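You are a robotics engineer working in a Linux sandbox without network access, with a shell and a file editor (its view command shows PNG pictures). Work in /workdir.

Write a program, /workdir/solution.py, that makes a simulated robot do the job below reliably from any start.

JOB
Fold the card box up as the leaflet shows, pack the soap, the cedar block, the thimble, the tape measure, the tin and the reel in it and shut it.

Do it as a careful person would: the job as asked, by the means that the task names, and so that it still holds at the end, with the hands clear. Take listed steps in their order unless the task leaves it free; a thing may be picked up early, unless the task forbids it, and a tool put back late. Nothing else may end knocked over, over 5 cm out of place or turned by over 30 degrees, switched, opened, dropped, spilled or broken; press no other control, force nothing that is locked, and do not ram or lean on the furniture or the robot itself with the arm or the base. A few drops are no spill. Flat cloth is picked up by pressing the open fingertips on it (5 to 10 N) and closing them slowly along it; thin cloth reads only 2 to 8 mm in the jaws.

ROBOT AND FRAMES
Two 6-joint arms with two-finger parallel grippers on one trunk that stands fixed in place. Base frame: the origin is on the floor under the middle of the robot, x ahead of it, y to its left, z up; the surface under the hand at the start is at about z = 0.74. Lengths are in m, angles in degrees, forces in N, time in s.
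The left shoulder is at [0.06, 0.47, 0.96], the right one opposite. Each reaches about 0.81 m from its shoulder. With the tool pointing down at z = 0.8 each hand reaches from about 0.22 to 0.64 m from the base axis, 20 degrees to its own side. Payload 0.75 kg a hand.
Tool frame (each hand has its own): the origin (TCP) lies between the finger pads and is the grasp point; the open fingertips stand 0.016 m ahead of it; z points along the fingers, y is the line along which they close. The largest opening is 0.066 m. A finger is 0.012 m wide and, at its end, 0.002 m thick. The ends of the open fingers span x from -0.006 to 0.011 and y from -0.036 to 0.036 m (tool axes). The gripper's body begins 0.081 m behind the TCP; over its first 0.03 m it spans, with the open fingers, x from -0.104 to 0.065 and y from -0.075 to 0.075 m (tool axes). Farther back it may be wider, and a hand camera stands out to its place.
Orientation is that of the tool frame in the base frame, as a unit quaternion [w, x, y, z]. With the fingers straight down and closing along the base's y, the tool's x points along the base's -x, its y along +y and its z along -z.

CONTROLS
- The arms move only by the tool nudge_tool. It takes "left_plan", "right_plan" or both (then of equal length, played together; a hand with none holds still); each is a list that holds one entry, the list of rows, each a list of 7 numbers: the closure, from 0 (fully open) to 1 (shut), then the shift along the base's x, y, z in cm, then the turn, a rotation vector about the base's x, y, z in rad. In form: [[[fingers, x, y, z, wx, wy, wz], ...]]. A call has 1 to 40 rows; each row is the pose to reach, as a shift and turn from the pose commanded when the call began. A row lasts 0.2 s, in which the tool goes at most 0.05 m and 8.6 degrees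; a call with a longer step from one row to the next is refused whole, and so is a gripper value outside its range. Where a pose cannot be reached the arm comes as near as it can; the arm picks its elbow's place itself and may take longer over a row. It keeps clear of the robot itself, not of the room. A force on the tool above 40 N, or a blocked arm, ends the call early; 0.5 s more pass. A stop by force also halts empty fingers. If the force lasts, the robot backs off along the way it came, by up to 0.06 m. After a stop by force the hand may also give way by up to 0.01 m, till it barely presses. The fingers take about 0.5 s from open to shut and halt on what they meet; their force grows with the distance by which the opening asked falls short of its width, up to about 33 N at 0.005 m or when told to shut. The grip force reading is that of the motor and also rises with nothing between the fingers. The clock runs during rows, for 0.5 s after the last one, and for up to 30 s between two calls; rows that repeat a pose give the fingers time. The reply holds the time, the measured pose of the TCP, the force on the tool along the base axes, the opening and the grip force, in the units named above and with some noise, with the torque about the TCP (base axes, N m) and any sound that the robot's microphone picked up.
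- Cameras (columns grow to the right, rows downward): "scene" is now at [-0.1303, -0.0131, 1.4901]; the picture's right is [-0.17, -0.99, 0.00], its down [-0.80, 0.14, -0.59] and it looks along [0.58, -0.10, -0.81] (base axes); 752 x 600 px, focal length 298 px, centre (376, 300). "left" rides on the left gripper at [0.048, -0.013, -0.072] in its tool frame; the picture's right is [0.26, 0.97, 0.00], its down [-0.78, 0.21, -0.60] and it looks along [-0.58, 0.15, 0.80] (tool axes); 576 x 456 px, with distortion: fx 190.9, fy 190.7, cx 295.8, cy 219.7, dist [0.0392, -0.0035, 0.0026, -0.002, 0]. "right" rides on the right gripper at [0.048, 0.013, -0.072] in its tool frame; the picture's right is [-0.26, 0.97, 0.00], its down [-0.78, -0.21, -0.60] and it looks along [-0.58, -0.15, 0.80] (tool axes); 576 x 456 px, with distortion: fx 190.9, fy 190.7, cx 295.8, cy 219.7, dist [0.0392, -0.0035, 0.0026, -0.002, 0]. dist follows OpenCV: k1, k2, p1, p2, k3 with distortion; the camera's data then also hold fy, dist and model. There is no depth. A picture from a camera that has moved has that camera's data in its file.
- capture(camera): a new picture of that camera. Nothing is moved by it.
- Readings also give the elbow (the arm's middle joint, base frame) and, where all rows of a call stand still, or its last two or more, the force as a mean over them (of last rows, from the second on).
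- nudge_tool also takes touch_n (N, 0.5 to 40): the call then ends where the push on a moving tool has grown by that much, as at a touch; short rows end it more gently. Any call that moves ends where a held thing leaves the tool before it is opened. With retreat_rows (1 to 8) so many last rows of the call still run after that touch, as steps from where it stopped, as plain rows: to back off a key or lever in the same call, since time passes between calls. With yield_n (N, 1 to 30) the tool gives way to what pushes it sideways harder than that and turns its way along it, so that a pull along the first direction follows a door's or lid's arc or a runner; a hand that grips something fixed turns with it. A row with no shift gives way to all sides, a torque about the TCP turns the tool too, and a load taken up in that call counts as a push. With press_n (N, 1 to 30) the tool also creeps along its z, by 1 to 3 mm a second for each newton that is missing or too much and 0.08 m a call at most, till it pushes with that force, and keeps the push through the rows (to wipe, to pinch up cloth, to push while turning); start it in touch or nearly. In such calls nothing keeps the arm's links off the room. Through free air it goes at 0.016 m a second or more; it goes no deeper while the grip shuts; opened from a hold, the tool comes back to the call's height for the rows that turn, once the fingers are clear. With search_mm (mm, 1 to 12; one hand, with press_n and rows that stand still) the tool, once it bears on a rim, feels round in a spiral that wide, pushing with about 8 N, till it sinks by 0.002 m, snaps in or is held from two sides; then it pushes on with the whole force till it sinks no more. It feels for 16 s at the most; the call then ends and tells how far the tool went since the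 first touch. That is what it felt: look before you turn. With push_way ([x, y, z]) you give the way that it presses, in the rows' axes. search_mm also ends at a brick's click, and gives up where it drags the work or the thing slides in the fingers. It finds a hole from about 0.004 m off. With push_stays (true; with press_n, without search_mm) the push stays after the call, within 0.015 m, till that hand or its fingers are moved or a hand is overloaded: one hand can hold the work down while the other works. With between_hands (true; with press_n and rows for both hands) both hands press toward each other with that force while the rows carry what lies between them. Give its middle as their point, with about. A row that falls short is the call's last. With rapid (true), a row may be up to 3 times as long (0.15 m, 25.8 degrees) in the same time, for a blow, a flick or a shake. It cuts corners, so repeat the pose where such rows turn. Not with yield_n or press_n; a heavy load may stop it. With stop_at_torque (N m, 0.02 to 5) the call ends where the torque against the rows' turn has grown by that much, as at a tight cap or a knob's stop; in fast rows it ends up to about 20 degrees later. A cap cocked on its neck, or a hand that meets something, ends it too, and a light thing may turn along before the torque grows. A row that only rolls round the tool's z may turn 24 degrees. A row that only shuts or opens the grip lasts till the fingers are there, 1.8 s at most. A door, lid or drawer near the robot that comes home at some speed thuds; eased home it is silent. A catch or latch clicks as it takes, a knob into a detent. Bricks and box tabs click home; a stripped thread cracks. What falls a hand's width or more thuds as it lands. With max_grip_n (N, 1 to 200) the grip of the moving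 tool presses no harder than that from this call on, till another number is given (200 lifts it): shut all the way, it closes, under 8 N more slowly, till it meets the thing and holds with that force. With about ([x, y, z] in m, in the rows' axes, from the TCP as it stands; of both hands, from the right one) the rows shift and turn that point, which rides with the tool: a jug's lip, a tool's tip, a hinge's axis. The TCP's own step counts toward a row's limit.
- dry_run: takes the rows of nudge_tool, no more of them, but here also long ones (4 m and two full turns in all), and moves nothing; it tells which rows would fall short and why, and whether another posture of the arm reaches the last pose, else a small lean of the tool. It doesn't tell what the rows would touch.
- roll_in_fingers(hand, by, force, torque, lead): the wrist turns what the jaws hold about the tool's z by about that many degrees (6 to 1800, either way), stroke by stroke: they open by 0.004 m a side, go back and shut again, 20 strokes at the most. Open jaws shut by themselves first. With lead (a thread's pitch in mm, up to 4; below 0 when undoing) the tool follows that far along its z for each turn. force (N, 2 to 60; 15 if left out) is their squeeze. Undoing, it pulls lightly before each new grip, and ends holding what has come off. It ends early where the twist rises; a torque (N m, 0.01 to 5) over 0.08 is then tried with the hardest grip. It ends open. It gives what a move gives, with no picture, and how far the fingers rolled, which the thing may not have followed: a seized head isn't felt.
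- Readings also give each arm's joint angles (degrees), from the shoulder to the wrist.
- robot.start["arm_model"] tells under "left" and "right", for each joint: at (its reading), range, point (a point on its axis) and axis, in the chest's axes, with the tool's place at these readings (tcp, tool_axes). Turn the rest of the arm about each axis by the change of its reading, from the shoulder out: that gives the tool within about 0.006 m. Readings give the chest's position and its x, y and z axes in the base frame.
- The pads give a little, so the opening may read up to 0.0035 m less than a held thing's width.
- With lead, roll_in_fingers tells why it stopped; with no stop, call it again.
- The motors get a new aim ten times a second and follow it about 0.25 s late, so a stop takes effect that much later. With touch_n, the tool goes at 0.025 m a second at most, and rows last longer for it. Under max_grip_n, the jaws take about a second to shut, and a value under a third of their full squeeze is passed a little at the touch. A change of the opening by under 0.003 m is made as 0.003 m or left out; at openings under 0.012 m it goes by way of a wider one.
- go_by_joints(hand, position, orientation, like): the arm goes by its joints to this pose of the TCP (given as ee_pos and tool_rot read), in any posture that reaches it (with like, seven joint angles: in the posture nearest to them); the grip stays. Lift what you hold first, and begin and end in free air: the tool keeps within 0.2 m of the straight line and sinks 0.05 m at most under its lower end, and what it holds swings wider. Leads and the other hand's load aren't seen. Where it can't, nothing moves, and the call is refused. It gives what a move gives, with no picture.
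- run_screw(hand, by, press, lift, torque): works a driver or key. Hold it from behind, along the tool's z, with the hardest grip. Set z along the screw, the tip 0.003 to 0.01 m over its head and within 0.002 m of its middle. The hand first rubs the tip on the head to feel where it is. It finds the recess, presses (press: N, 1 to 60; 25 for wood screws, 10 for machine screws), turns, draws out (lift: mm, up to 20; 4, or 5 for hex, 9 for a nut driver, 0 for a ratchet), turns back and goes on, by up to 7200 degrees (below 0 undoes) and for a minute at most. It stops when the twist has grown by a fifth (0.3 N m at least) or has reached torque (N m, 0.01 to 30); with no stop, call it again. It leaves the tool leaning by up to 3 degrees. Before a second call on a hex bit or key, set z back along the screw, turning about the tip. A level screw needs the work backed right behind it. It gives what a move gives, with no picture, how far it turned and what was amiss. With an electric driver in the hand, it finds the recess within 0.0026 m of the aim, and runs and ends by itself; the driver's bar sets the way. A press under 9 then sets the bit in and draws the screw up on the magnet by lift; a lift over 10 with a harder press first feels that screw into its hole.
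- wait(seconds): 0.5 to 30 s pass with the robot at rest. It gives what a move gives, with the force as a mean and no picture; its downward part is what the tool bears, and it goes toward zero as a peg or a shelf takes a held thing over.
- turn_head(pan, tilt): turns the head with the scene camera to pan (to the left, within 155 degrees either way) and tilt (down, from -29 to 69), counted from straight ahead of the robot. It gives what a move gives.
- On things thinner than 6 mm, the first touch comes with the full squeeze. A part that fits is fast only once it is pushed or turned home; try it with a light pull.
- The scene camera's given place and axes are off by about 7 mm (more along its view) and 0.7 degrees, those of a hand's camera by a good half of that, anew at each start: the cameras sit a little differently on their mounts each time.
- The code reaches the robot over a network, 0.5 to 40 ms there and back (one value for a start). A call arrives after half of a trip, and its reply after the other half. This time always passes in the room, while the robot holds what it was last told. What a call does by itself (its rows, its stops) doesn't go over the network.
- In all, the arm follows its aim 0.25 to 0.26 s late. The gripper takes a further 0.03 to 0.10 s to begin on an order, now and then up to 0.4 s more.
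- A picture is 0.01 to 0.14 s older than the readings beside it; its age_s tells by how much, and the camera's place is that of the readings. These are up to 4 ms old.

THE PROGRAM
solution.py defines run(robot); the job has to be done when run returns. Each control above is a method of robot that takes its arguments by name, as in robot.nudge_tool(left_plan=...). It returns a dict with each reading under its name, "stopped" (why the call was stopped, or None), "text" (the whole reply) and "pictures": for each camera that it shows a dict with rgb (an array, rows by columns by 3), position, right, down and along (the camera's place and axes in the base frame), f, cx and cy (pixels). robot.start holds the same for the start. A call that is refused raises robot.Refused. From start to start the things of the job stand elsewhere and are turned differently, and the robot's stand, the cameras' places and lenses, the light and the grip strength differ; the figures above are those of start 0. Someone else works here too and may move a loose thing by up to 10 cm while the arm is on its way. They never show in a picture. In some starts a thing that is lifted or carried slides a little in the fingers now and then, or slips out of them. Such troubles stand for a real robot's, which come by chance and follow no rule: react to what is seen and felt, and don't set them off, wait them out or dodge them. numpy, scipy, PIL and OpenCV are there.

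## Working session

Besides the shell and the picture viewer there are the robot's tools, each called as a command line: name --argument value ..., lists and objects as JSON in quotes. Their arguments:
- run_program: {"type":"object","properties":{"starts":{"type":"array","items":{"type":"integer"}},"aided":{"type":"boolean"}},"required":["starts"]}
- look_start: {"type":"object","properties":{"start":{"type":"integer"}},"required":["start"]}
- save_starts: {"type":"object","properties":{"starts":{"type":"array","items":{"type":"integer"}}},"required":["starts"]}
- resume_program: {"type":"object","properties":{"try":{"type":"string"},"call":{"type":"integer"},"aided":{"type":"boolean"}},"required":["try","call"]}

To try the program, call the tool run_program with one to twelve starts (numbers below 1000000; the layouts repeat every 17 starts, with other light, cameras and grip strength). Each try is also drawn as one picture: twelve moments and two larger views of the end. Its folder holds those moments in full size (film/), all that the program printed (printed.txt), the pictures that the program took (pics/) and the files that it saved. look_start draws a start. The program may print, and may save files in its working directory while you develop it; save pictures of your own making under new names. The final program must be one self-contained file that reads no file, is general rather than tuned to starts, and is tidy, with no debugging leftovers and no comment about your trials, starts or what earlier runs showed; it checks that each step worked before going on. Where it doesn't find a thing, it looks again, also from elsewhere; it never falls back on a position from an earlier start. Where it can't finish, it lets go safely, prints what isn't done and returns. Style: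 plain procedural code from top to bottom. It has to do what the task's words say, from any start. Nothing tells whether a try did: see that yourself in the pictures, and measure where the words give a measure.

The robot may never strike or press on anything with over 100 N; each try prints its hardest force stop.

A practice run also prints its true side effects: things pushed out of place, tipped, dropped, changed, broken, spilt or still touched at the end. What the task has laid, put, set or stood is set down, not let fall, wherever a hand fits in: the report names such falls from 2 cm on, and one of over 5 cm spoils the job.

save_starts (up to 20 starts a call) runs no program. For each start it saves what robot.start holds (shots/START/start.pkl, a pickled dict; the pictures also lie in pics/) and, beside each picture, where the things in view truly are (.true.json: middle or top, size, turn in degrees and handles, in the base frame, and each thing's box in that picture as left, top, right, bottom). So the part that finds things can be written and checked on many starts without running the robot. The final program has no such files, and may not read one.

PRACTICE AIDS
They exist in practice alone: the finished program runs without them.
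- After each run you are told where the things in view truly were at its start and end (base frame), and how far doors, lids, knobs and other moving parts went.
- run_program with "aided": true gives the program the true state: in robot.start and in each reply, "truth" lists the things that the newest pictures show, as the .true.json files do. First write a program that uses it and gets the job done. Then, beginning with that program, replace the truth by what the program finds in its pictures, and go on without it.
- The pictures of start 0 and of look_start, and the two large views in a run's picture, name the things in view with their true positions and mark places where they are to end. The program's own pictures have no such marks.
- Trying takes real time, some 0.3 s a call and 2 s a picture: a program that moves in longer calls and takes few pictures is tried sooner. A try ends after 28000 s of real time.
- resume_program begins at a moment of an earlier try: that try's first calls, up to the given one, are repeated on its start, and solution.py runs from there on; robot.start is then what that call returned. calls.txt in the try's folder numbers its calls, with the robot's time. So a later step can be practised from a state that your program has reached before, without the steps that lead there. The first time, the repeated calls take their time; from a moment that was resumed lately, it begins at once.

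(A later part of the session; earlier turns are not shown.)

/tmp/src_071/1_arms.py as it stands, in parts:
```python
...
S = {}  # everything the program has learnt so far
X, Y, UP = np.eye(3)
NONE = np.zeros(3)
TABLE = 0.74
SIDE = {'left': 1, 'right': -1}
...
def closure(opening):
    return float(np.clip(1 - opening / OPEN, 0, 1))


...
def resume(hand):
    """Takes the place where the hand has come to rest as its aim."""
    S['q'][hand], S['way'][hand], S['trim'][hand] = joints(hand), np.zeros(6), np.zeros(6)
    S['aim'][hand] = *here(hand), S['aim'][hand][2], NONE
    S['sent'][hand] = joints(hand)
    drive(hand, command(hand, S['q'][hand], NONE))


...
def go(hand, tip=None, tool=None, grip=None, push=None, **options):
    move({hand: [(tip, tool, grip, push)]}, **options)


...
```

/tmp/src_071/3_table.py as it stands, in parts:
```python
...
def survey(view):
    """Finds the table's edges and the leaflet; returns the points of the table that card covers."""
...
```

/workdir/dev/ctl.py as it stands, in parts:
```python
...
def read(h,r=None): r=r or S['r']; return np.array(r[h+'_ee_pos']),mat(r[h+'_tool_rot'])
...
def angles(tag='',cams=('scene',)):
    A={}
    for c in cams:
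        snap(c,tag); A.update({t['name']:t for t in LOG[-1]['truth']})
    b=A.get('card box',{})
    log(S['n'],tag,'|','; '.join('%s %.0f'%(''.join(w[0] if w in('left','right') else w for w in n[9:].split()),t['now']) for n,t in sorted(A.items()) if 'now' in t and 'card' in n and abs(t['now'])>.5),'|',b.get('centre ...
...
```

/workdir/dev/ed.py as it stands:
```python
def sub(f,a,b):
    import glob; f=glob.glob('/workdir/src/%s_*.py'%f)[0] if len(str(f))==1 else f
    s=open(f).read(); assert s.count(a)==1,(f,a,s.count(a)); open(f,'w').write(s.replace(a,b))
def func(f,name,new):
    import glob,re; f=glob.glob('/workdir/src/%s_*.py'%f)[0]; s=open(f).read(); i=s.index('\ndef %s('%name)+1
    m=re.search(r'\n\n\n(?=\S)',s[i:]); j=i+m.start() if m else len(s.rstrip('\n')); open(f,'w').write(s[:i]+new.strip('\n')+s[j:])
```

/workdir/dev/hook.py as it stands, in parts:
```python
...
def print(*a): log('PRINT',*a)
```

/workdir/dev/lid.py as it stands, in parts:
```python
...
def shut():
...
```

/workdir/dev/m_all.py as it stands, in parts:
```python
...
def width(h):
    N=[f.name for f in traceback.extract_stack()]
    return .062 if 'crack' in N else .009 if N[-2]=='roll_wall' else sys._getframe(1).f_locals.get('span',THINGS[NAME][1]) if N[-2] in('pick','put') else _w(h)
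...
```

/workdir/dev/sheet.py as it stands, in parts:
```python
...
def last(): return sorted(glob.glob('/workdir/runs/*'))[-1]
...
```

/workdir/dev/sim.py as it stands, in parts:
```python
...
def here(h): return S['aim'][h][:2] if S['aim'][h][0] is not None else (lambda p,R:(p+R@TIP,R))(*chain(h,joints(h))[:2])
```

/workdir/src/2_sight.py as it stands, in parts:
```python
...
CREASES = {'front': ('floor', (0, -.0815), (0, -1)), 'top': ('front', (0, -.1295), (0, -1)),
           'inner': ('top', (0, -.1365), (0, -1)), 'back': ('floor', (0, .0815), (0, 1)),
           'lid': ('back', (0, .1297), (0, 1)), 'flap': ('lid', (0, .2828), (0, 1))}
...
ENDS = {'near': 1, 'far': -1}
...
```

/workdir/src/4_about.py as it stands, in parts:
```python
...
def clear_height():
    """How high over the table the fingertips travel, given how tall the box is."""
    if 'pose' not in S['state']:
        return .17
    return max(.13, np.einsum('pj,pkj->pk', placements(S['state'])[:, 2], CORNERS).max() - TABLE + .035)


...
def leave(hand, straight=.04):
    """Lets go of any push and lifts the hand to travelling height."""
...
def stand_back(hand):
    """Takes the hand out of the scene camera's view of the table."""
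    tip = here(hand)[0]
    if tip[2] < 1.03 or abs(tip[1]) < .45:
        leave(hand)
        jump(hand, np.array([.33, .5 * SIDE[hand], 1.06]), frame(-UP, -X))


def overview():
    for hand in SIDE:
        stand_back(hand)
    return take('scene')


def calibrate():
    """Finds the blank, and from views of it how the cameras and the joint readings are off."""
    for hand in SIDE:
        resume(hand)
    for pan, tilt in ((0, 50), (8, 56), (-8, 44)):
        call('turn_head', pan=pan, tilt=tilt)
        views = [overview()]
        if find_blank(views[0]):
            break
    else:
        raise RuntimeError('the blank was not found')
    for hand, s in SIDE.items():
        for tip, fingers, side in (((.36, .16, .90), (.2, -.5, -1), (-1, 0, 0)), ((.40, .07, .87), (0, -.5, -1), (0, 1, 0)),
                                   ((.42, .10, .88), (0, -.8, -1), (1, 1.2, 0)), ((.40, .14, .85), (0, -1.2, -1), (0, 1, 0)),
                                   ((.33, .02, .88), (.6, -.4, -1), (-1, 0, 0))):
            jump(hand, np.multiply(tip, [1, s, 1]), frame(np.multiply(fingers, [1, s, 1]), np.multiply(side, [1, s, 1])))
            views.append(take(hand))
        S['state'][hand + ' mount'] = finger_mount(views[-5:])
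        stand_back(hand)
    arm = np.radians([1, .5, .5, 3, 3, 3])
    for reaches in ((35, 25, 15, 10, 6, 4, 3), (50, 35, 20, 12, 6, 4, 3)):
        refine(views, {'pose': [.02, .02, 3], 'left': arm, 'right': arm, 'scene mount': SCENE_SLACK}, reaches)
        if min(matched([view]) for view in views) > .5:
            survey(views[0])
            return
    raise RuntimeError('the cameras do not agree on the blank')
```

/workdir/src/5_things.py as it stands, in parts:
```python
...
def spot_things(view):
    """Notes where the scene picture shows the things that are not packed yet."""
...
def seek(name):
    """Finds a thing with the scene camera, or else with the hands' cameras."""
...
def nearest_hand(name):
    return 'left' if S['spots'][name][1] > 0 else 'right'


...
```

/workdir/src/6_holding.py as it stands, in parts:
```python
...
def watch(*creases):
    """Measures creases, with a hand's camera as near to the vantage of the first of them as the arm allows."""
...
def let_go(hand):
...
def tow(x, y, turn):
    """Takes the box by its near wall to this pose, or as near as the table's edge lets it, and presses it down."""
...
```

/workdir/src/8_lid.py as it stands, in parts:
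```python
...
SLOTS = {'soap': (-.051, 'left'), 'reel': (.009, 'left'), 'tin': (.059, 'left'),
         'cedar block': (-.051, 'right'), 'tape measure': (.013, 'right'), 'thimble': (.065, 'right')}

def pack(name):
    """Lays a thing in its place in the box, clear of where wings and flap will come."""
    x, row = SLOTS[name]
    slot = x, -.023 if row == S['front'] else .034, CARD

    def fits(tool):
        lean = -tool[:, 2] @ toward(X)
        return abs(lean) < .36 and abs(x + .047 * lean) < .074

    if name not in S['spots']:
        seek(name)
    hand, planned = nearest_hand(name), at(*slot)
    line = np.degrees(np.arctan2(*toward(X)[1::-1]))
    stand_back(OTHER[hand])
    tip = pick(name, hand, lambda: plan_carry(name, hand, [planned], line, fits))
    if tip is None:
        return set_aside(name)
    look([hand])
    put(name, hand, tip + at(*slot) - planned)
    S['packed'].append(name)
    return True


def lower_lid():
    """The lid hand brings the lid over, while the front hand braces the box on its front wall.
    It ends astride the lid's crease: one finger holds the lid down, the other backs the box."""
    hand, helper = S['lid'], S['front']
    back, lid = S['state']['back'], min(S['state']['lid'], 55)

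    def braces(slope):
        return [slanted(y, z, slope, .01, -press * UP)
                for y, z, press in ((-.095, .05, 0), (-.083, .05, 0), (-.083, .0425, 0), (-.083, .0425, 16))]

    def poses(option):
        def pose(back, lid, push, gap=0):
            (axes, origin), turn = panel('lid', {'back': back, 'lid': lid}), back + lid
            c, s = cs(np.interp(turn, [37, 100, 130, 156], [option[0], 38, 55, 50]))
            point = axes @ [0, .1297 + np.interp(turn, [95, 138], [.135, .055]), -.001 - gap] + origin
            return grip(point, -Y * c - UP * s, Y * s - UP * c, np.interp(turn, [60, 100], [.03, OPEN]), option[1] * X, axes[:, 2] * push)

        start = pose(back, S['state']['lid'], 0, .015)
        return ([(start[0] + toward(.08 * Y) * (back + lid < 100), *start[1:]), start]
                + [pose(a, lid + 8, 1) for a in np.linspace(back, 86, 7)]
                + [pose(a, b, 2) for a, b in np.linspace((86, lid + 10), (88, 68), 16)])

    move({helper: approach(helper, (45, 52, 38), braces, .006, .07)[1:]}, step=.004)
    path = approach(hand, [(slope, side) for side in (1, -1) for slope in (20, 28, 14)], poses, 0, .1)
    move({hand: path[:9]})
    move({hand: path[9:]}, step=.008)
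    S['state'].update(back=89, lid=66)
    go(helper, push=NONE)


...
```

View /workdir/dev/v.png

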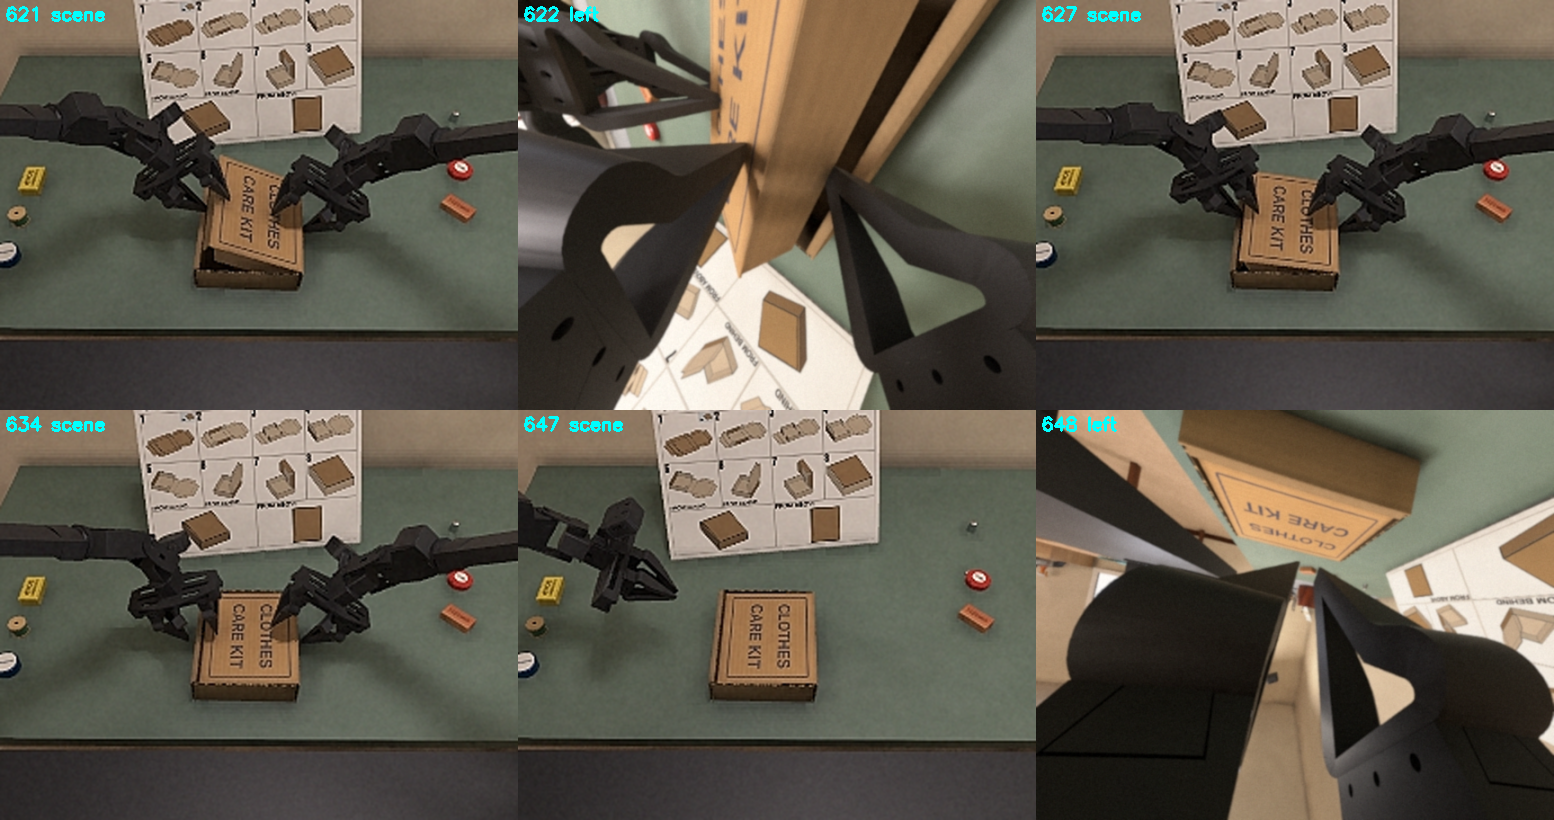

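```bash
cd /workdir && cat src/3_table.py src/5_things.py
```

```text
# ---------------------------------------------------------------- the table and what stands on it

# length, width, height, whether round, and the test for its colours
THINGS = {
    'soap': (.058, .036, .020, False, lambda light, warm, grey, odd: (warm > .9) & (grey < -1.5)),
    'reel': (.030, .030, .024, True,
             lambda light, warm, grey, odd: (np.abs(odd) > 1).any(-1) & (warm < 1.45) & (grey < .3) & ((warm > .5) | (grey < -.7))),
    'tin': (.042, .042, .019, True, lambda light, warm, grey, odd: (warm < -.5) | ((light > .3) & (warm < .6) & (grey > .4))),
    'cedar block': (.056, .030, .018, False, lambda light, warm, grey, odd: (warm > 1.45) & (grey > -.1) & (grey < 1.1)),
    'tape measure': (.046, .046, .017, True, lambda light, warm, grey, odd: (warm > 1.6) & (grey > 1.3)),
    'thimble': (.019, .019, .023, True, lambda light, warm, grey, odd: (odd[..., 0] > .7) & (grey > -.3))}
SCENE_SLACK = [.015, .01, .02, .012, .012, .012]


def top_view(view, x_range, y_range, height, step):
    """The picture as seen from above at this height: the grid's points and the image on it."""
    x, y = np.meshgrid(np.arange(*x_range, step), np.arange(*y_range, step), indexing='ij')
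    points = np.dstack([x, y, np.full_like(x, TABLE + height)])
    return points, sample(view['image'], project(view, points, *camera(view, S['state'])))


def disc(radius):
    return cv2.getStructuringElement(cv2.MORPH_ELLIPSE, (2 * int(radius) + 1,) * 2)


def largest(mask):
    count, labels, stats, _ = cv2.connectedComponentsWithStats(mask.astype(np.uint8))
    if count < 2:
        raise RuntimeError('nothing of the expected colour is in the picture')
    return labels == 1 + stats[1:, cv2.CC_STAT_AREA].argmax()


def survey(view):
    """Finds the table's edges and the leaflet; returns the points of the table that card covers."""
    points, image = top_view(view, (.18, .85), (-.75, .75), 0, .003)
    table = cv2.morphologyEx(is_table(image).astype(np.uint8), cv2.MORPH_OPEN, disc(2)) > 0
    x, y = points[:, 0, 0], points[0, :, 1]
    S['edge'] = x[table[:, np.abs(y) < .45].mean(1) > .2].min()
    across = y[table[(x > S['edge']) & (x < S['edge'] + .3)].mean(0) > .3]
    S['ends'] = across.min(), across.max()
    white = (image[..., 0] > np.median(image[table, 0]) + .4) & (image[..., 2] > .4) & (np.abs(points[..., 1]) < .4)
    leaflet = points[largest(cv2.morphologyEx(white.astype(np.uint8), cv2.MORPH_CLOSE, disc(1)))]
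    S['leaflet'] = leaflet[:, 0].min()
    S['leaflet outline'] = cv2.convexHull(leaflet[:, :2].astype(np.float32))[:, 0]
    card = is_card(image) & (points[..., 0] > S['edge'] + .01) & (np.abs(points[..., 1]) < .4)
    return points[largest(cv2.morphologyEx(card.astype(np.uint8), cv2.MORPH_OPEN, disc(2)))][:, :2]


def find_blank(view):
    """Finds the flat blank, and by the side on which its lid lies gives each hand its part."""
    covered = survey(view)
    axis = np.linalg.eigh(np.cov(covered.T))[1][:, 1]
    found, unfitted = [], S['state']
    for hand, m in SIDE.items():
        S['front'] = hand
        lid_way = axis * -np.sign(m * axis[1])
        middle = covered.mean(0) - .06 * lid_way
        S['state'] = {**unfitted, 'pose': np.array([middle[0], m * middle[1], np.degrees(np.arcsin(lid_way[0]))])}
        refine([view], {'pose': [.03, .03, 8], 'scene mount': SCENE_SLACK}, (12, 8, 5, 3))
        found.append((agreement([view], S['state']), hand, S['state']))
    _, S['front'], S['state'] = max(found, key=lambda f: f[0])
    S['lid'] = OTHER[S['front']]
    return matched([view]) > .8


def outside_of(outline, points):
    """How far each point lies outside a convex outline (counter-clockwise)."""
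    sides = unit(np.roll(outline, -1, 0) - outline)
    normals = np.column_stack([sides[:, 1], -sides[:, 0]])
    return (points[..., :2] @ normals.T - (normals * outline).sum(1)).max(-1)


def locate(name, view, near=None):
    """Where the picture shows a thing, near a place or anywhere on the table: (x, y, turn) or None."""
    length, breadth, height, _, colours = THINGS[name]
    level = height / 2
    if name == 'thimble':  # it mirrors the table, so only its dome stands out
        length, breadth, height, level = .014, .014, .005, .020
    step = .002 if view['name'] == 'scene' else .001
    window = ((.18, .85), (-.75, .75)) if near is None else near[:2, None] + [-.15, .15]
    points, image = top_view(view, *window, level, step)
    origin = camera(view, S['state'])[0]
    levels = np.clip(image * [40, 30, 30] + [0, 100, 128], 0, 255).astype(np.uint8)
    usual = (cv2.medianBlur(levels, 2 * int(.026 / step) + 1) - np.array([0, 100, 128])) / [40, 30, 30]
    odd = (image - usual) / [.13, .3, .35]
    mask = colours(image[..., 0] - np.median(image[..., 0][is_table(image)]), image[..., 1], image[..., 2], odd)
    rays = points[::2, ::2] - origin
    box = (cast(placements(S['state']), origin, rays.reshape(-1, 3))[0] >= 0).reshape(rays.shape[:2])
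    box = cv2.dilate(cv2.resize(box.astype(np.uint8), mask.shape[::-1], interpolation=0), disc(.004 / step))
    ground = origin + (points - origin) * (TABLE - origin[2]) / (TABLE + level - origin[2])
    mask &= ((points[..., 0] > S['edge']) & (points[..., 1] > S['ends'][0]) & (points[..., 1] < S['ends'][1])
             & (outside_of(S['leaflet outline'], ground) > .004) & (box == 0))
    for other, spot in S['spots'].items():
        if name == 'thimble' and other != name:
            mask &= np.linalg.norm(points[..., :2] - spot[:2], axis=-1) > .5 * THINGS[other][1] + .008
    core, inner, ring = (disc(r / step) for r in (.55 * breadth, .5 * length + .009, .5 * length + .018))
    ring -= np.pad(inner, (len(ring) - len(inner)) // 2)
    clutter = 1.3 * mask + (.5 if name == 'thimble' else .25) * (2 - is_table(usual) - is_table(image))
    score = (cv2.filter2D(mask.astype(np.float32), -1, core / core.sum())
             - cv2.filter2D(clutter.astype(np.float32), -1, ring / ring.sum()))
    middle = points[np.unravel_index(score.argmax(), score.shape)]
    if score.max() < .2:
        return None
    distance = np.linalg.norm(points - middle, axis=-1)
    labels = cv2.connectedComponents((mask & (distance < .6 * length + .014)).astype(np.uint8))[1]
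    blob = np.isin(labels, labels[mask & (distance < .55 * breadth)])
    moments = cv2.moments(cv2.convexHull(points[blob][:, :2].astype(np.float32)))
    slant = height * (middle - origin)[:2] / (origin[2] - middle[2])
    if not (.12 if name == 'thimble' else .3) < moments['m00'] / (breadth * (length + np.linalg.norm(slant))) < 1.7:
        return None
    spread = np.array([[moments['mu20'], moments['mu11']], [moments['mu11'], moments['mu02']]]) / moments['m00']
    long_way = np.linalg.eigh(spread - np.outer(slant, slant) / 12)[1][:, 1]
    return np.array([moments['m10'] / moments['m00'], moments['m01'] / moments['m00'],
                     np.degrees(np.arctan2(long_way[1], long_way[0]))])


# ---------------------------------------------------------------- moving the things

def spot_things(view):
    """Notes where the scene picture shows the things that are not packed yet."""
    for name in THINGS:
        spot = None if name in S['packed'] else locate(name, view)
        if spot is not None:
            S['spots'][name] = spot
        else:
            S['spots'].pop(name, None)


def seek(name):
    """Finds a thing with the scene camera, or else with the hands' cameras."""
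    spot_things(overview())
    for hand, s in SIDE.items():
        for x, y in ((.40, .36), (.52, .36), (.48, .12), (.27, .30)):
            if name not in S['spots']:
                leave(hand)
                jump(hand, np.array([x, s * y, TABLE + clear_height() + .03]), frame(np.array([.3, -s * .2, -1]), -X))
                spot = locate(name, take(hand), np.array([x + .07, s * y]))
                if spot is not None:
                    S['spots'][name] = spot
        stand_back(hand)
    if name not in S['spots']:
        raise RuntimeError(f'the {name} was not found')


def room(name, point):
    """How far a point of the table is from the other things."""
    return min([np.linalg.norm(spot[:2] - point[:2]) - .55 * THINGS[other][0]
                for other, spot in S['spots'].items() if other != name], default=1)


def grasps(name, spot):
    """Ways to take a thing, the best first: tool axes, the width taken and the jaws' direction in degrees."""
    length, breadth, _, is_round, _ = THINGS[name]
    ways = [(breadth, a) for a in range(0, 180, 15)] if is_round else [(breadth, spot[2] + 90), (length, spot[2])]
    found = []
    for span, angle in ways:
        jaws = np.array([*cs(angle), 0])
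        gap = min(room(name, spot + s * jaws * min(OPEN, span + .026) / 2) for s in (1, -1))
        for tilt in (0, 10, -10, 20, -20, 30, -30, 38, -38, 45, -45, 52, -52):
            fingers = np.cross(jaws, UP) * cs(tilt)[1] - UP * cs(tilt)[0]
            cost = abs(tilt) + abs(angle - 90) / 30 + 50 * (span > breadth) + 6000 * max(0, .018 - gap)
            found += [(cost, frame(fingers, s * np.cross(jaws, fingers)), span, angle) for s in (1, -1)]
    return [way[1:] for way in sorted(found, key=lambda way: way[0])]


def parking_places(name, hand):
    """Free places beside the working area, the nearest first."""
    ends = S['ends'][0] + .045, S['ends'][1] - .045
    places = [np.array([x, y, TABLE]) for x in np.arange(max(.29, S['edge'] + .05), .63, .015)
              for y in SIDE[hand] * np.array([.40, .425, .45, .48]) if ends[0] < y < ends[1]]
    return sorted((p for p in places if room(name, p) > .055), key=lambda p: np.linalg.norm(p[:2] - S['spots'][name][:2]))


def route(start, end):
    """Points from over start to over end, as low as the box lets a thing and the hand pass."""
    rim = np.einsum('nij,nj->ni', placements(S['state'])[RIM_PANEL, :3], RIM_POINT)
    points = np.linspace(start, end, 12)
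    relief = np.interp(np.abs(rim[:, 1] - points[:, 1:2]), [.06, .08, .13, .2], [0, .07, .07, .3])
    points[:, 2] = np.maximum(TABLE + .03, (rim[:, 2] + .028 - relief).max(1))
    return points


def carrying_path(name, tool, turn, points, place):
    """Poses from over the thing down to it, along the points and down to its place."""
    low = (.004 if name == 'tape measure' else .006) * UP + .005 * abs(tool[2, 0]) * UP + .004 * tool[:, 2] * [1, 1, 0]
    start, turns = np.array([*points[0, :2], TABLE]) + low, [rot(t * turn * UP) for t in np.linspace(0, 1, len(points))]
    across = [(point + turned @ low, turned @ tool) for point, turned in zip(points, turns)]
    return [(start - .07 * tool[:, 2], tool), (start, tool)] + across + [(place + turns[-1] @ low, across[-1][1])]


def plan_carry(name, hand, places, line, fits=None):
    """A path to one of the places, where the thing lies along line (degrees), with the width taken and
    the arm's posture, or None.  If fits is given, it has to approve of the hand's axes at the place."""
    spot = np.array([*S['spots'][name][:2], TABLE])
    routes = [route(spot, place) for place in places]
    for tool, span, angle in grasps(name, S['spots'][name]):
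        lengthwise = span > THINGS[name][1]
        if (fits and lengthwise) or posture(hand, carrying_path(name, tool, 0, spot[None] + .03 * UP, spot)) is None:
            continue
        aligned = wrap(2 * np.radians(line + 90 * (not lengthwise) - angle)) / 2
        for turn in [aligned, aligned - np.pi * np.sign(aligned)] + ([] if fits else [0, .6, -.6, 1.2, -1.2]):
            if fits and not fits(rot(turn * UP) @ tool):
                continue
            for points, place in zip(routes, places):
                path = carrying_path(name, tool, turn, points, place)
                near = posture(hand, way_up(hand, path[0], .02)[::-1] + path + way_up(hand, path[-1], .06))
                if near is not None:
                    return path, span, near
    return None


def pick(name, hand, planner):
    """Takes a thing where the hand's camera last saw it and brings it over its place; returns the tip's place there."""
    plan = planner()
    for attempt in range(4):
        if plan is None:
            return None
        expected, (path, span, near) = S['spots'].pop(name), plan
        arrive(hand, (*path[0], closure(span + .026)), near, .02)
        spot = locate(name, take(hand), expected)
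        if spot is None:
            raise RuntimeError(f'the {name} is not where it was seen')
        S['spots'][name], shift = spot, (spot - expected) * [1, 1, 0]
        if attempt and np.linalg.norm(shift) < .005:
            path = [(tip + shift * (i < 3), tool) for i, (tip, tool) in enumerate(path)]
            break
        plan = planner()
        if plan and np.linalg.norm(shift) < .02 and np.abs(plan[2] - near).max() < .5:
            path, span, _ = plan
            break
    else:
        raise RuntimeError(f'the {name} is not seen twice at one place')
    move({hand: [path[0], (path[1][0] - .02 * path[1][1][:, 2],)]}, step=.015)
    settle(hand)
    go(hand, path[1][0], step=.008)
    go(hand, grip=1., hold=2, max_grip_n=10)
    del S['spots'][name]
    if not -.007 < width(hand) - span < .008:
        raise RuntimeError(f'the {name} is not in the fingers')
    S['holding'] = hand
    move({hand: path[2:-1]}, loaded=True)
    return path[-1][0]


def put(name, hand, tip):
    """Sets down what the hand holds."""
    move({hand: [(np.array([*tip[:2], S['aim'][hand][0][2]]),), (tip + .024 * UP,)]}, step=.012, loaded=True)
    settle(hand)
    if width(hand) < THINGS[name][1] - .008:
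        raise RuntimeError(f'the {name} has slipped out')
    go(hand, tip, push=-1.5 * UP, step=.004, hold=1)
    status(hand, 'put ' + name)
    go(hand, grip=closure(width(hand) + .011), push=NONE, hold=2)
    S['holding'] = None
    leave(hand, .06)


def nearest_hand(name):
    return 'left' if S['spots'][name][1] > 0 else 'right'


def set_aside(name):
    if name not in S['spots']:
        seek(name)
    hand = nearest_hand(name)
    tip = pick(name, hand, lambda: plan_carry(name, hand, parking_places(name, hand)[:30:2], 0))
    if tip is None:
        raise RuntimeError(f'the {name} is out of reach')
    put(name, hand, tip)
    S['spots'][name] = np.array([*tip[:2], 0])


def clear_table():
    """Sets aside what stands where the box is to be folded; tells whether there was nothing left to move."""
    spot_things(overview())
    for name in THINGS:
        if name not in S['spots']:
            seek(name)
    in_the_way = [name for name, (x, y, _) in S['spots'].items() if abs(y) < .365 and x < max(.67, S['edge'] + .38)]
    for name in in_the_way:
        set_aside(name)
    return not in_the_way
```

```bash
cd /workdir && cat src/7_folding.py; cat dev/x.py dev/m_all.py
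```

```text
# ---------------------------------------------------------------- folding: sides, ears and front

def crack(end):
    """Starts a side's fold: one finger bears on the floor, the other lifts the side by its edge."""
    hand, out = S['front'], ENDS[end] * X

    def pose(tilt, roll, opening, inset, height, press):
        (c, s), (upright, lean) = cs(roll), cs(tilt)
        point = out * (.145 - inset) - .062 * Y + (height + .005 * lean) * UP
        return grip(point, (out * s - UP * c) * upright + Y * lean, out * c + UP * s, opening, -Y, -press * UP)

    def poses(tilt):
        return [pose(tilt, -5, OPEN, .062, .006, 3), pose(tilt, -5, OPEN, .065, .006, 2), pose(tilt, 13, .06, .06, .003, 0)]

    tilt = choose(hand, (0, 3, 6, 9, 12), poses)[0]
    move({hand: approach(hand, [tilt], poses, .008)[:2]}, step=.002)
    inset = (at(*(.145 * out)) - here(hand)[0]) @ toward(out) + OPEN / 2
    move({hand: [pose(tilt, -2, OPEN, inset, .003, 18)]}, step=.002, turn=2)
    go(hand, grip=1., hold=4, max_grip_n=11)
    span, lifted = width(hand), False
    for roll, dwell in ((6.5, 5), (9.5, 12)):
        tip, tool, _, push = pose(tilt, roll, span, inset, .003, 18)
        go(hand, tip, tool, 1., push, turn=2)
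        call('wait', seconds=dwell)
        status(hand, 'crack %s' % roll)
        if span < .05 or width(hand) < span - .005:
            break
        lifted = True
    go(hand, grip=closure(width(hand) + .006), hold=1)
    leave(hand)
    return lifted


def sweep(end):
    """Gets a fingertip under a side's edge and folds it well past upright."""
    hand, out, name, peak = S['front'], ENDS[end] * X, end + ' side', 134
    start = max(0, S['state'][name] - 20)

    def pose(tilt, angle, radius, push):
        (c, s), (upright, lean) = cs(np.interp(angle, [40, 90], [-18, 0])), cs(tilt)
        point = out * (.0965 + radius * cs(angle)[0]) - .04 * Y + UP * (radius * cs(angle)[1] + .005 * lean + .0005)
        return grip(point, (out * s - UP * c) * upright + Y * lean, -out * c - UP * s, .03, -Y, push)

    def pushing(tilt, angle):
        c, s = cs(angle)
        push = np.interp(angle, [0, 15, 45], [.8, 2.5, 4.1]) * (UP * c - out * s) - np.interp(angle, [0, 25, 60], [7, 5, 0]) * out
        return pose(tilt, angle, np.interp(angle, [15, 50], [.0445, .0415]), push)

    def poses(tilt):
        return ([pose(tilt, start, .0545, -UP), pose(tilt, start, .0445, -3 * out), pose(tilt, start, .0445, -7 * out)]
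                + [pushing(tilt, angle) for angle in np.linspace(start, peak, 34)])

    tilt = choose(hand, range(0, 50, 5), poses)[0]
    path = approach(hand, [tilt], poses, .006)
    braced(hand, path[:3], step=.003)
    braced(hand, path[3:])
    S['state'][name] = peak - 8
    look(SIDE)
    tip, tool, opening, push = pushing(tilt, peak)
    braced(hand, [(tip, tool, opening, push)])
    finger = here(hand)[0] - at(*(.0815 * out))
    lag = peak - np.degrees(np.arctan2(finger[2] - .005 * cs(tilt)[1], finger @ toward(out)))
    status(hand, 'lag %.0f' % lag)
    braced(hand, [(tip, tool, opening, push * np.clip(1 + lag / 16, 1, 2))])
    call('wait', seconds=14)
    status(hand, 'peak')
    braced(hand, [pose(tilt, peak - 20, .0415, -out), pose(tilt, peak / 2, .0445, NONE)])
    S['state'][name] = 78


def fold_side(end):
    name = end + ' side'
    slide([max(.448, S['edge'] + .16) if end == 'near' else max(.352, S['edge'] + .05), .06, 0])
    hold_floor(S['lid'])
    if S['state'][name] > 8 or crack(end):
        sweep(end)
        watch(name)


def fold_ear(name):
    """Pushes an ear round, low on its face, while the other hand holds the floor."""
    side, (x, y), (_, v) = CREASES[name]
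    hand, s, peak = S['front' if v < 0 else 'lid'], np.sign(x), 140

    def poses(tilt):
        def pose(angle, push):
            axes, origin = panel(name, {name: angle, side: np.interp(angle, [70, peak], [S['state'][side], 92])})
            fingers = -Y * v * cs(tilt)[1] - UP * cs(tilt)[0] - .14 * s * X
            return grip(axes @ [s * .113, y + v * .04, -.002] + origin, fingers, -s * X, .04, Y * v, axes[:, 2] * push)

        start = S['state'][name]
        return ([pose(start - 25, 0)] + [pose(a, 1.5) for a in np.linspace(start, peak, 20)]
                + [pose(a, 0) for a in np.linspace(peak - 15, peak - 70, 4)])

    slide([.413, .02, 0])
    hold_floor(OTHER[hand])
    path = approach(hand, (30, 35, 40, 25, 45, 50, 55, 20, 15), poses, .006, .06)
    move({hand: path[:-4]})
    call('wait', seconds=12)
    move({hand: path[-4:]})
    S['state'][name] = 86
    watch(name, side)


def slanted(y, z, slope, opening, push=NONE):
    """A pose of the front hand with its lower finger at this place of the box's middle plane."""
    c, s = cs(slope)
    return grip(np.array([0, y, z]), Y * c - UP * s, Y * s + UP * c, opening, X, push)


def fold_front():
    """The lid hand tips the card up, so that the front hand can take the front wall by its faces and raise it."""
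    hand, holder = S['front'], S['lid']

    def raised(angle):
        slope, (c, s) = np.interp(angle, [0, 40, 92], [45, 55, 92]), cs(angle)
        return slanted(-.0815 - .048 * c - .01 * cs(slope)[0], .0015 + .048 * s + .01 * cs(slope)[1], slope, 0, 5 * (s * Y + c * UP))

    if not S['clamp']:
        slide([max(.415, S['edge'] + .11), .02, 0])
    clamp(holder)
    rest = S['state']['near side']
    approach(hand, [45], lambda slope: [slanted(-.23, .003, slope, .06), raised(40), raised(92)], .002)
    move({holder: [wall_pose(rest, UP, .025)]}, step=.004)
    move({hand: [slanted(-.165, .003, 45, .06)]}, step=.008)
    move({holder: [wall_pose(rest, -4 * UP)]}, step=.004)
    press_wall(92, 10)
    braced(hand, [slanted(-.16, .002, 45, .03, 2 * Y - UP), slanted(-.138, .003, 45, .02, 3 * Y - UP)], step=.004)
    braced(hand, [slanted(-.14, .007, 45, 0, Y)], hold=4, max_grip_n=20)
    status(hand, 'front gripped')
    if width(hand) < .001:
        raise RuntimeError('the front wall is not in the fingers')
    braced(hand, [raised(angle) for angle in range(4, 93, 4)])
    call('wait', seconds=10)
    braced(hand, [raised(80), raised(70)])
    go(hand, grip=.5, push=NONE, hold=3)
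    leave(hand, .07)
    S['state'].update(front=51, inner=5)
    watch('front', 'inner')


def roll_wall():
    """Folds the inner wall over the ears with the upper finger while the lower one backs the front wall."""
    hand, upright, rolled = S['front'], S['state']['front'], S['state']['top'] + S['state']['inner']

    def poses(lean):
        def pose(front, turn, push, gap=0):
            top = min(turn, np.interp(turn, [95, 180], [90, 72]))
            axes, origin = panel('inner', {'front': front, 'top': top, 'inner': turn - top})
            point = axes @ [0, -.1365 - np.interp(turn, [95, 180], [.033, .031]), -gap] + origin
            c, s = cs(np.interp(turn, [25, 90, 155], [lean, 60, 90]))
            opening, push = .06, axes[:, 2] * push
            if front == 90 and turn > 92:
                opening, push = max(.004, (point[1] + .083) / s), 4 * Y + (push[2] + 3 * axes[2, 1]) * UP
            return grip(point, Y * c - UP * s, -Y * s - UP * c, opening, X, push)

        return ([pose(upright, rolled, 0, .018)] + [pose(a, rolled, 2) for a in np.linspace(upright, 89, 5)]
                + [pose(90, a, 6.5) for a in np.linspace(rolled, 180, 30)])

    clamp(S['lid'])
    press_wall(92, 10)
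    path = approach(hand, (40, 46), poses, 0, .04)
    S['state'].update(front=52, top=37, inner=60)
    braced(hand, path, step=.006, max_grip_n=25)
    latched = {**dict.fromkeys(('front', 'near side', 'far side', 'near front ear', 'far front ear'), 89.5), 'top': 80, 'inner': 99}
    if seat_tabs():
        S['state'].update(latched)
    go(hand, grip=.3, push=NONE, hold=3)
    leave(hand, .07)
    watch('front', 'inner')
    if S['state']['front'] > 80:
        S['state'].update(latched)


def seat_tabs():
    """The jaws sit astride front and inner wall.  Tilted back they lift the tabs over the floor,
    tilted forward and loosened they draw them down into their slots."""
    hand, S['clicks'] = S['front'], 0

    def tilt(angle, press=0, grip=1., height=None, **options):
        (c, s), tip = cs(angle), here(hand)[0]
        tip[2] = TABLE + height if height else tip[2]
        go(hand, tip, frame(toward(-UP * c - Y * s), toward(X)), grip, -press * UP, turn=3, step=.004, **options)
        status(hand, 'tilt %d' % angle)

    def grip_anew(angle):
        tilt(angle, grip=closure(width(hand) + .006), hold=1)
        tilt(angle, grip=None, height=.027)
        go(hand, grip=1., hold=4, max_grip_n=200)

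    go(hand, grip=1., hold=4, max_grip_n=200)
    for press in (15, 16, 18, 22, 26, 30):
        if not .006 < width(hand) < .026:
            break
        tilt(-13, -2, hold=3)
        if width(hand) < .0125:
            tilt(7, press, hold=2)
            for squeeze in (18, 12, 8):
                if not S['clicks']:
                    go(hand, hold=2, max_grip_n=squeeze)
                    status(hand, 'squeeze %d' % squeeze)
        if S['clicks']:
            return True
        grip_anew(3)
    return False
def run(robot):
    begin(robot); t=time.time()
    try:
        calibrate(); report('calibrated',0); achieve(clear_table); mark('clear'); job()
    except Exception: log(traceback.format_exc()[-300:])
    log(time.time()-t)
exec(open('/workdir/dev/sim.py').read())
import collections,traceback
rng=np.random.default_rng(int(sys.argv[1])); C=collections.Counter(); _choose=choose; picks=collections.defaultdict(collections.Counter)
def choose(h,o,p,*a):
    r=_choose(h,o,p,*a)
    if len(o)>1: picks[p.__qualname__.split('.')[0]+' '+cur][r[0]]+=1
    return r
def look(c,e=()):
    if 'shut_lid' in [f.name for f in traceback.extract_stack()]: return
    S['state'].update({k:{'back':44 if S['state']['flap']<40 else 26,'lid':14}.get(k,S['state'][k])+rng.normal()*4 for k in e})
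    if traceback.extract_stack()[-2].name in('slide','tow'): S['state']['pose']=S['state']['pose']+rng.uniform(-1,1,3)*[.0069,.012,2.9]
_w=width
def width(h):
    N=[f.name for f in traceback.extract_stack()]
    return .062 if 'crack' in N else .009 if N[-2]=='roll_wall' else sys._getframe(1).f_locals.get('span',THINGS[NAME][1]) if N[-2] in('pick','put') else _w(h)
def seat_tabs(): return True
def locate(name,view,near=None): return near
_pick=pick
def pick(name,*a):
    global NAME; NAME=name; return _pick(name,*a)
_tow=tow
def tow(*g): picks['tow '+cur][tuple(np.round(g,2).tolist())]+=1; _tow(*g)
LAY=pickle.load(open('/workdir/dev/lay.pkl','rb'))
for st,(pose,front,edge,leaf) in LAY.items():
    setup(pose,front,edge,leaf); t0=time.time()
    T=json.load(open(glob.glob(f'/workdir/shots/{st}/pics/*scene.true.json')[0])); T=T if isinstance(T,list) else T.get('things',T)
    S['spots']={t['name']:np.array([*t['centre'][:2],t['yaw']]) for t in T if t['name'] in THINGS}; S['ends']=(-.58,.52)
    for k in SIDE: S['state'][k]=rng.normal(size=6)*np.radians([.6,.3,.3,2.5,2,3])
    for h in SIDE: resume(h)
    try:
        cur='clear'; n=0
        for name,(x,y,_) in list(S['spots'].items()):
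            if abs(y)<.365 and x<max(.67,edge+.38): set_aside(name); n+=1
        for e in ENDS: cur=e; fold_side(e)
        for k in('near back ear','far back ear','near front ear','far front ear'): cur=k; fold_ear(k)
        cur='front'; fold_front(); cur='roll'; roll_wall(); cur='lid'; raise_lid()
        for e in ENDS: cur=e; bend_wing(e+' wing'); squeeze_wing(e+' wing')
        cur='flap'; bend_flap(); cur='tow'; tow(.40,0,0); let_go(S['front']); m=0
        for k in SLOTS:
            cur=k
            if not pack(k):
                m+=1
                if not pack(k): raise RuntimeError('not packed')
        cur='shut'; overview(); shut_lid()
        print(st,'ok %.0f s %d calls'%(S['robot'].t,S['robot'].calls),n,m,'cpu %.0f'%(time.time()-t0))
    except RuntimeError as e: print(st,cur,e,[f.name for f in traceback.extract_tb(e.__traceback__)[1:]],S['state']['pose'],edge,leaf)
for k,v in picks.items(): print(k,dict(v))
```

```bash
cd /workdir && cat > src/9_main.py <<'E'
# ---------------------------------------------------------------- the job

TROUBLES = RuntimeError, ValueError, cv2.error


def begin(robot):
    S.clear()
    S.update(robot=robot, reply=robot.start, clicks=0, tint={}, mounts={}, sent={}, q={}, way={}, trim={}, state=unfitted(),
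             spots={}, packed=[], carried=[], holding=None, pins={}, clamp=None,
             aim={hand: (None, None, 0., NONE) for hand in SIDE})


def withdraw(hand):
    """Sets down what the hand holds, opens it and draws it back the way its fingers point."""
    tip, tool = here(hand)
    if tip[2] > TABLE + clear_height() - .02 and S['holding'] != hand:
        return
    try:
        if S['holding'] == hand and width(hand) > .008:
            go(hand, tip * [1, 1, 0] + (TABLE + .006) * UP, tool, step=.005, touch_n=6)
    except RuntimeError:
        pass
    for retreat in (.05 * tool[:, 2], -.04 * UP, NONE):
        try:
            tip = here(hand)[0]
            go(hand, tip, tool, closure(width(hand) + .016), NONE, hold=2)
            go(hand, tip - retreat, step=.01)
            return leave(hand)
        except RuntimeError:
            resume(hand)


def hands_off():
    """Takes both hands off the work, the one that holds the box last."""
    holders = [*S['pins'], *(S['clamp'] or [])]
    for hand in sorted(SIDE, key=lambda hand: hand in holders):
        withdraw(hand)
    S.update(holding=None, pins={}, clamp=None)
    for hand in SIDE:
        stand_back(hand)


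def achieve(step, *arguments, angles={}):
    """Repeats a step till it tells of success or the creases have at least these angles."""
    name, troubled = ' '.join([step.__name__.replace('_', ' '), *arguments]), False
    for tries_left in range(6, -1, -1):
        try:
            if troubled:
                hands_off()
                if step is not calibrate:
                    watch(*angles)
                troubled = False
            if angles and all(S['state'][crease] >= angle for crease, angle in angles.items()):
                return
            if tries_left and step(*arguments):
                return
        except TROUBLES as trouble:
            print(f'{name}: {trouble}')
            troubled = True
    raise RuntimeError(name)


def run(robot):
    begin(robot)
    try:
        achieve(calibrate)
        achieve(clear_table)
        for end in ENDS:
            achieve(fold_side, end, angles={end + ' side': 69})
        for ear in ('near back ear', 'far back ear', 'near front ear', 'far front ear'):
            achieve(fold_ear, ear, angles={ear: 70})
        achieve(fold_front, angles={'front': 35})
        achieve(roll_wall, angles={'front': 80, 'inner': 60})
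        achieve(raise_lid, angles={'back': 30})
        for wing in ('near wing', 'far wing'):
            achieve(bend_wing, wing, angles={wing: 70})
            achieve(squeeze_wing, wing, angles={wing: 92})
        achieve(bend_flap, angles={'flap': 45})
        achieve(place_box)
        for name in SLOTS:
            achieve(pack, name)
        achieve(shut_lid, angles={'lid': 84, 'back': 83})
        print('The box is folded, packed and shut.')
    except RuntimeError as step:
        print(f'Not done: "{step}" and the steps after it.  Packed: {", ".join(S["packed"]) or "nothing"}.')
    try:
        hands_off()
    except TROUBLES as trouble:
        print(f'The hands are not back at rest: {trouble}')
E
python3 - <<'E'
exec(open('dev/ed.py').read())
sub(4,'''def calibrate():
    """Finds the blank, and from views of it how the cameras and the joint readings are off."""
''','''def unfitted():
    """The state before any picture: all creases flat, no errors in the joint readings or the cameras' mounts."""
    return {**dict.fromkeys(CREASES, 0.), **{key: np.zeros(6) for key in (*SIDE, 'left mount', 'right mount', 'scene mount')}}


def calibrate():
    """Finds the blank, and from views of it how the cameras and the joint readings are off."""
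    S['state'] = unfitted()
''')
sub(4,"            survey(views[0])\n            return\n","            survey(views[0])\n            return True\n")
sub(3,"    found, unfitted = [], S['state']\n","    found = []\n")
sub(3,"{**unfitted, ","{**unfitted(), ")
sub(5,'''    """Finds a thing with the scene camera, or else with the hands' cameras."""
    spot_things(overview())
''','''    """Looks for a thing on the table with the scene camera, or else with the hands' cameras; tells whether it is there."""
    if name not in S['spots']:
        spot_things(overview())
''')
sub(5,'''        stand_back(hand)
    if name not in S['spots']:
        raise RuntimeError(f'the {name} was not found')
''','''                stand_back(hand)
    return name in S['spots']


def find(name):
    if not seek(name):
        raise RuntimeError(f'the {name} was not found')
''')
sub(5,'''    if name not in S['spots']:
        seek(name)
    hand = nearest_hand(name)
''','''    find(name)
    hand = nearest_hand(name)
''')
sub(5,'''        if name not in S['spots']:
            seek(name)
    in_the_way''','''        find(name)
    in_the_way''')
sub(8,'''    if name not in S['spots']:
        seek(name)
    hand, planned''','''    if name in S['carried'] and not seek(name):
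        print(f'The {name} left the fingers over the box and is not on the table, so it lies in the box.')
        S['packed'].append(name)
        return True
    find(name)
    hand, planned''')
sub(8,'''def pack(name):''','''def place_box():
    tow(.40, 0, 0)
    let_go(S['front'])
    spot_things(overview())
    return True


def pack(name):''')
sub(8,'''    lower_lid()
''','''    overview()
    lower_lid()
''')
E
sed -n '/^def seek/,/^def room/p' src/5_things.py; sed -n '/^def pack/,/^def lower_lid/p' src/8_lid.py
```

```text
def seek(name):
    """Looks for a thing on the table with the scene camera, or else with the hands' cameras; tells whether it is there."""
    if name not in S['spots']:
        spot_things(overview())
    for hand, s in SIDE.items():
        for x, y in ((.40, .36), (.52, .36), (.48, .12), (.27, .30)):
            if name not in S['spots']:
                leave(hand)
                jump(hand, np.array([x, s * y, TABLE + clear_height() + .03]), frame(np.array([.3, -s * .2, -1]), -X))
                spot = locate(name, take(hand), np.array([x + .07, s * y]))
                if spot is not None:
                    S['spots'][name] = spot
                stand_back(hand)
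    return name in S['spots']


def find(name):
    if not seek(name):
        raise RuntimeError(f'the {name} was not found')


def room(name, point):
def pack(name):
    """Lays a thing in its place in the box, clear of where wings and flap will come."""
    x, row = SLOTS[name]
    slot = x, -.023 if row == S['front'] else .034, CARD

    def fits(tool):
        lean = -tool[:, 2] @ toward(X)
        return abs(lean) < .36 and abs(x + .047 * lean) < .074

    if name in S['carried'] and not seek(name):
        print(f'The {name} left the fingers over the box and is not on the table, so it lies in the box.')
        S['packed'].append(name)
        return True
    find(name)
    hand, planned = nearest_hand(name), at(*slot)
    line = np.degrees(np.arctan2(*toward(X)[1::-1]))
    stand_back(OTHER[hand])
    tip = pick(name, hand, lambda: plan_carry(name, hand, [planned], line, fits))
    if tip is None:
        return set_aside(name)
    look([hand])
    put(name, hand, tip + at(*slot) - planned)
    S['packed'].append(name)
    return True


def lower_lid():
```

```bash
cd /workdir && cat dev/off.py; awk '/MARK towed/{p=1} p' runs/077_*/log.txt | cut -c1-170 | head -34; ls runs/077_start0/dv | tr '\n' ' '
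```

```text
# offline helpers: load the sources, feed logged pictures
import sys,glob,pickle,time,json,numpy as np
np.set_printoptions(precision=3,suppress=True,linewidth=200)
for f in sorted(glob.glob('/workdir/src/[1-9]_*.py')): exec(compile(open(f).read(),f,'exec'))
class Feed:
    class Refused(Exception): pass
    def capture(s,camera): return dict(text='',pictures={camera:s.pic})
FEED=Feed()
def fresh():
    S.clear(); S.update(robot=FEED,clicks=0,tint={},mounts={},spots={},front='left',edge=.24,leaflet=.68,state={**{n:0. for n in CREASES},**{k:np.zeros(6) for k in('left','right','left mount','right mount','scene mount')},'pose':np.array([.4,0,0.])})
def feed(e):
    FEED.pic=e['pic']; S['reply']=e['r']; return take(e['cam'])
TN={'front':'front wall','top':'wall top','inner':'inner wall','back':'back wall','lid':'lid','flap':'lid flap'}
def tname(n):
    if n in TN: return 'card box '+TN[n]
    near='right' if S['front']=='left' else 'left'
    return 'card box '+n.replace('near',near).replace('far',OTHER[near]).replace('wing','lid wing')
def truestate(T,st):
    st=dict(st); b=T['card box']; m=SIDE[S['front']]
    st['pose']=np.array([b['centre'][0],m*b['centre'][1],m*((b['yaw']+(0 if m>0 else 180))%360-180)])
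    for n in CREASES:
        if tname(n) in T: st[n]=T[tname(n)]['now']
    return st
def draw(view,pic,state,scale=1):
    im=(255*(pic['rgb']/255.)**.75).astype(np.uint8); im=cv2.resize(im,None,fx=scale,fy=scale,interpolation=cv2.INTER_CUBIC); e=visible_edges(view,state)
    for p,f in zip(e['pixel'],e['free']): cv2.circle(im,tuple(((p+.5)*scale-.5).round().astype(int).tolist()),1,(255,0,0) if f else (0,80,255),-1)
    return im
def sheet(ims,cols,size=(576,456)):
    ims=[cv2.resize(i,size,interpolation=cv2.INTER_AREA) for i in ims]; ims+=[0*ims[0]]*(-len(ims)%cols)
    cv2.imwrite('/workdir/dev/v.png',np.vstack([np.hstack(ims[k:k+cols]) for k in range(0,len(ims),cols)])[...,::-1])
def load(run): return pickle.load(open(glob.glob(f'/workdir/runs/{run}*/log.pkl')[0],'rb'))
def dv(run): return [pickle.load(open(f,'rb')) for f in sorted(glob.glob(f'/workdir/runs/{run}*/dv/*.pkl'))]
def dv1(run,n):
    f=min(glob.glob(f'/workdir/runs/{run}*/dv/*.pkl'),key=lambda f:abs(int(f[-8:-4])-n)); return pickle.load(open(f,'rb'))
def adopt(e): S.update(e['S']); S['state']=dict(S['state']); S['robot']=FEED
def dv(run): return [pickle.load(open(f,'rb')) for f in sorted(glob.glob(f'/workdir/runs/{run}/dv/*.pkl'))]
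def dv1(run,n):
    f=min(glob.glob(f'/workdir/runs/{run}/dv/*.pkl'),key=lambda f:abs(int(f[-8:-4])-n)); return pickle.load(open(f,'rb'))
630 1042s MARK towed
633 1046s locate soap left [  0.529   0.402 179.823] err [-1.6 -3.2] 0  
637 1051s locate soap left [   0.528    0.402 -179.572] err [-2.8 -3.2] 0  
647 1067s look l 0.99 0.400 0.001 -0.3 err -6 -4 -0.3 | 
652 1073s    put soap l tip [-51.2 -24.    9.5] err [ 0.5 -1.  -0.4] F [ 3. -3.  5.] w 0.0356 f 8.9
657 1080s locate reel left [   0.443    0.403 -145.468] err [-2.2 -2.1]   
663 1092s look l 0.94 0.400 0.001 -0.3 err -6 -4 -0.3 | 
666 1096s    put reel l tip [  9.2 -23.8   7.5] err [ 0.2 -0.8 -1.5] F [-0.  0.  0.] w 0.0265 f 9.1
671 1103s locate tin left [  0.363   0.4   118.71 ] err [-4.  -3.8]   
678 1115s look l 0.92 0.400 0.001 -0.4 err -6 -4 -0.4 | 
683 1120s    put tin l tip [ 59.2 -22.9   7.7] err [ 0.2  0.1 -1.3] F [-0. -0.  1.] w 0.0411 f 9.5
689 1130s locate cedar block right [   0.466   -0.375 -135.521] err [-7.4 -2.6] -1  
695 1144s look r 0.99 0.401 0.002 -0.3 err -5 -3 -0.3 | 
698 1148s    put cedar block r tip [-50.2  35.3   7.9] err [ 0.8  1.3 -1.1] F [3. 4. 4.] w 0.0294 f 8.4
703 1154s locate tape measure right [ 0.562 -0.401 47.278] err [-6.6 -3.9]   
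710 1167s look r 0.96 0.401 0.002 -0.3 err -5 -3 -0.3 | fBE 92(86)
714 1172s    put tape measure r tip [14.2 36.3  6.6] err [ 1.2  2.3 -0.4] F [3. 3. 4.] w 0.045 f 8.1
719 1179s locate thimble right [ 0.713 -0.427 66.23 ] err [-8.5 -2.8]   
726 1194s look r 0.91 0.401 0.002 -0.5 err -5 -3 -0.5 | 
732 1201s    put thimble r tip [65.9 32.6 12.3] err [-0.5 -1.4  1.6] F [0. 2. 5.] w 0.0159 f 8.6
736 1206s MARK packed
736 1206s    chose shut_lid 45
740 1212s look l 1.00 0.400 0.002 -0.4 err -6 -3 -0.4 | fBE 92(86)
742 1217s    chose shut_lid ((20, 40, 70), 1)
742 1217s    chose shut_lid ((20, 40, 70), 1)
746 1220s look r 0.99 0.404 0.001 -0.8 err -3 -3 -0.8 | fBE 92(86)
754 1234s look lr 0.98 0.402 0.001 -0.9 err -5 -1 0.1 | lid 60(58)
755 1236s    landed r tip [  1.3 -20.   84.4] err [ 1.3 -0.1  1.1] F [2. 3. 1.] w 0.0398 f 0.0
757 1241s    steered r tip [  1.5 -22.6  74.6] err [ 1.5 -0.1  0.6] F [2. 2. 2.] w 0.0398 f 0.1
759 1244s    down r tip [  1.2 -25.2  58. ] err [ 1.2 -0.3  1. ] F [4. 4. 1.] w 0.04 f 0.7
776 1733s    held r tip [  1.2 -24.   46.8] err [ 2.7  1.6 -8.2] F [-0. -0.  3.] w 0.0398 f 0.1
780 1737s look l 0.85 0.402 0.001 -0.8 err -5 -2 0.2 | back 33? lid 80(56)
780 1737s    chose shut_lid 45
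785 1743s look l 0.83 0.402 0.000 -0.4 err -5 -3 0.6 | lid 80(56)
0558.pkl 0559.pkl 0565.pkl 0566.pkl 0571.pkl 0572.pkl 0588.pkl 0589.pkl 0592.pkl 0593.pkl 0599.pkl 0600.pkl 0613.pkl 0614.pkl 0617.pkl 0618.pkl 0623.pkl 0624.pkl 0630.pkl 0633.pkl 0637.pkl 0646.pkl 0647.pkl 0657.pkl 0662.pkl 0663.pkl 0671.pkl 0677.pkl 0678.pkl 0689.pkl 0694.pkl 0695.pkl 0703.pkl 0709.pkl 0710.pkl 0719.pkl 0725.pkl 0726.pkl 0736.pkl 0739.pkl 0740.pkl 0745.pkl 0746.pkl 0752.pkl 0753.pkl 0754.pkl 0779.pkl 0780.pkl 0784.pkl 0785.pkl 0794.pkl 0795.pkl 0801.pkl 0802.pkl 0803.pkl 0828.pkl 0829.pkl 0833.pkl 0834.pkl 0841.pkl 0842.pkl 0849.pkl 0850.pkl 0851.pkl 0876.pkl 0877.pkl 0881.pkl 0882.pkl 0888.pkl 0889.pkl 0899.pkl 0900.pkl 0901.pkl 0926.pkl 0927.pkl 0931.pkl 0932.pkl 0937.pkl 0938.pkl 0945.pkl 0946.pkl 0947.pkl 0972.pkl 0973.pkl 
```

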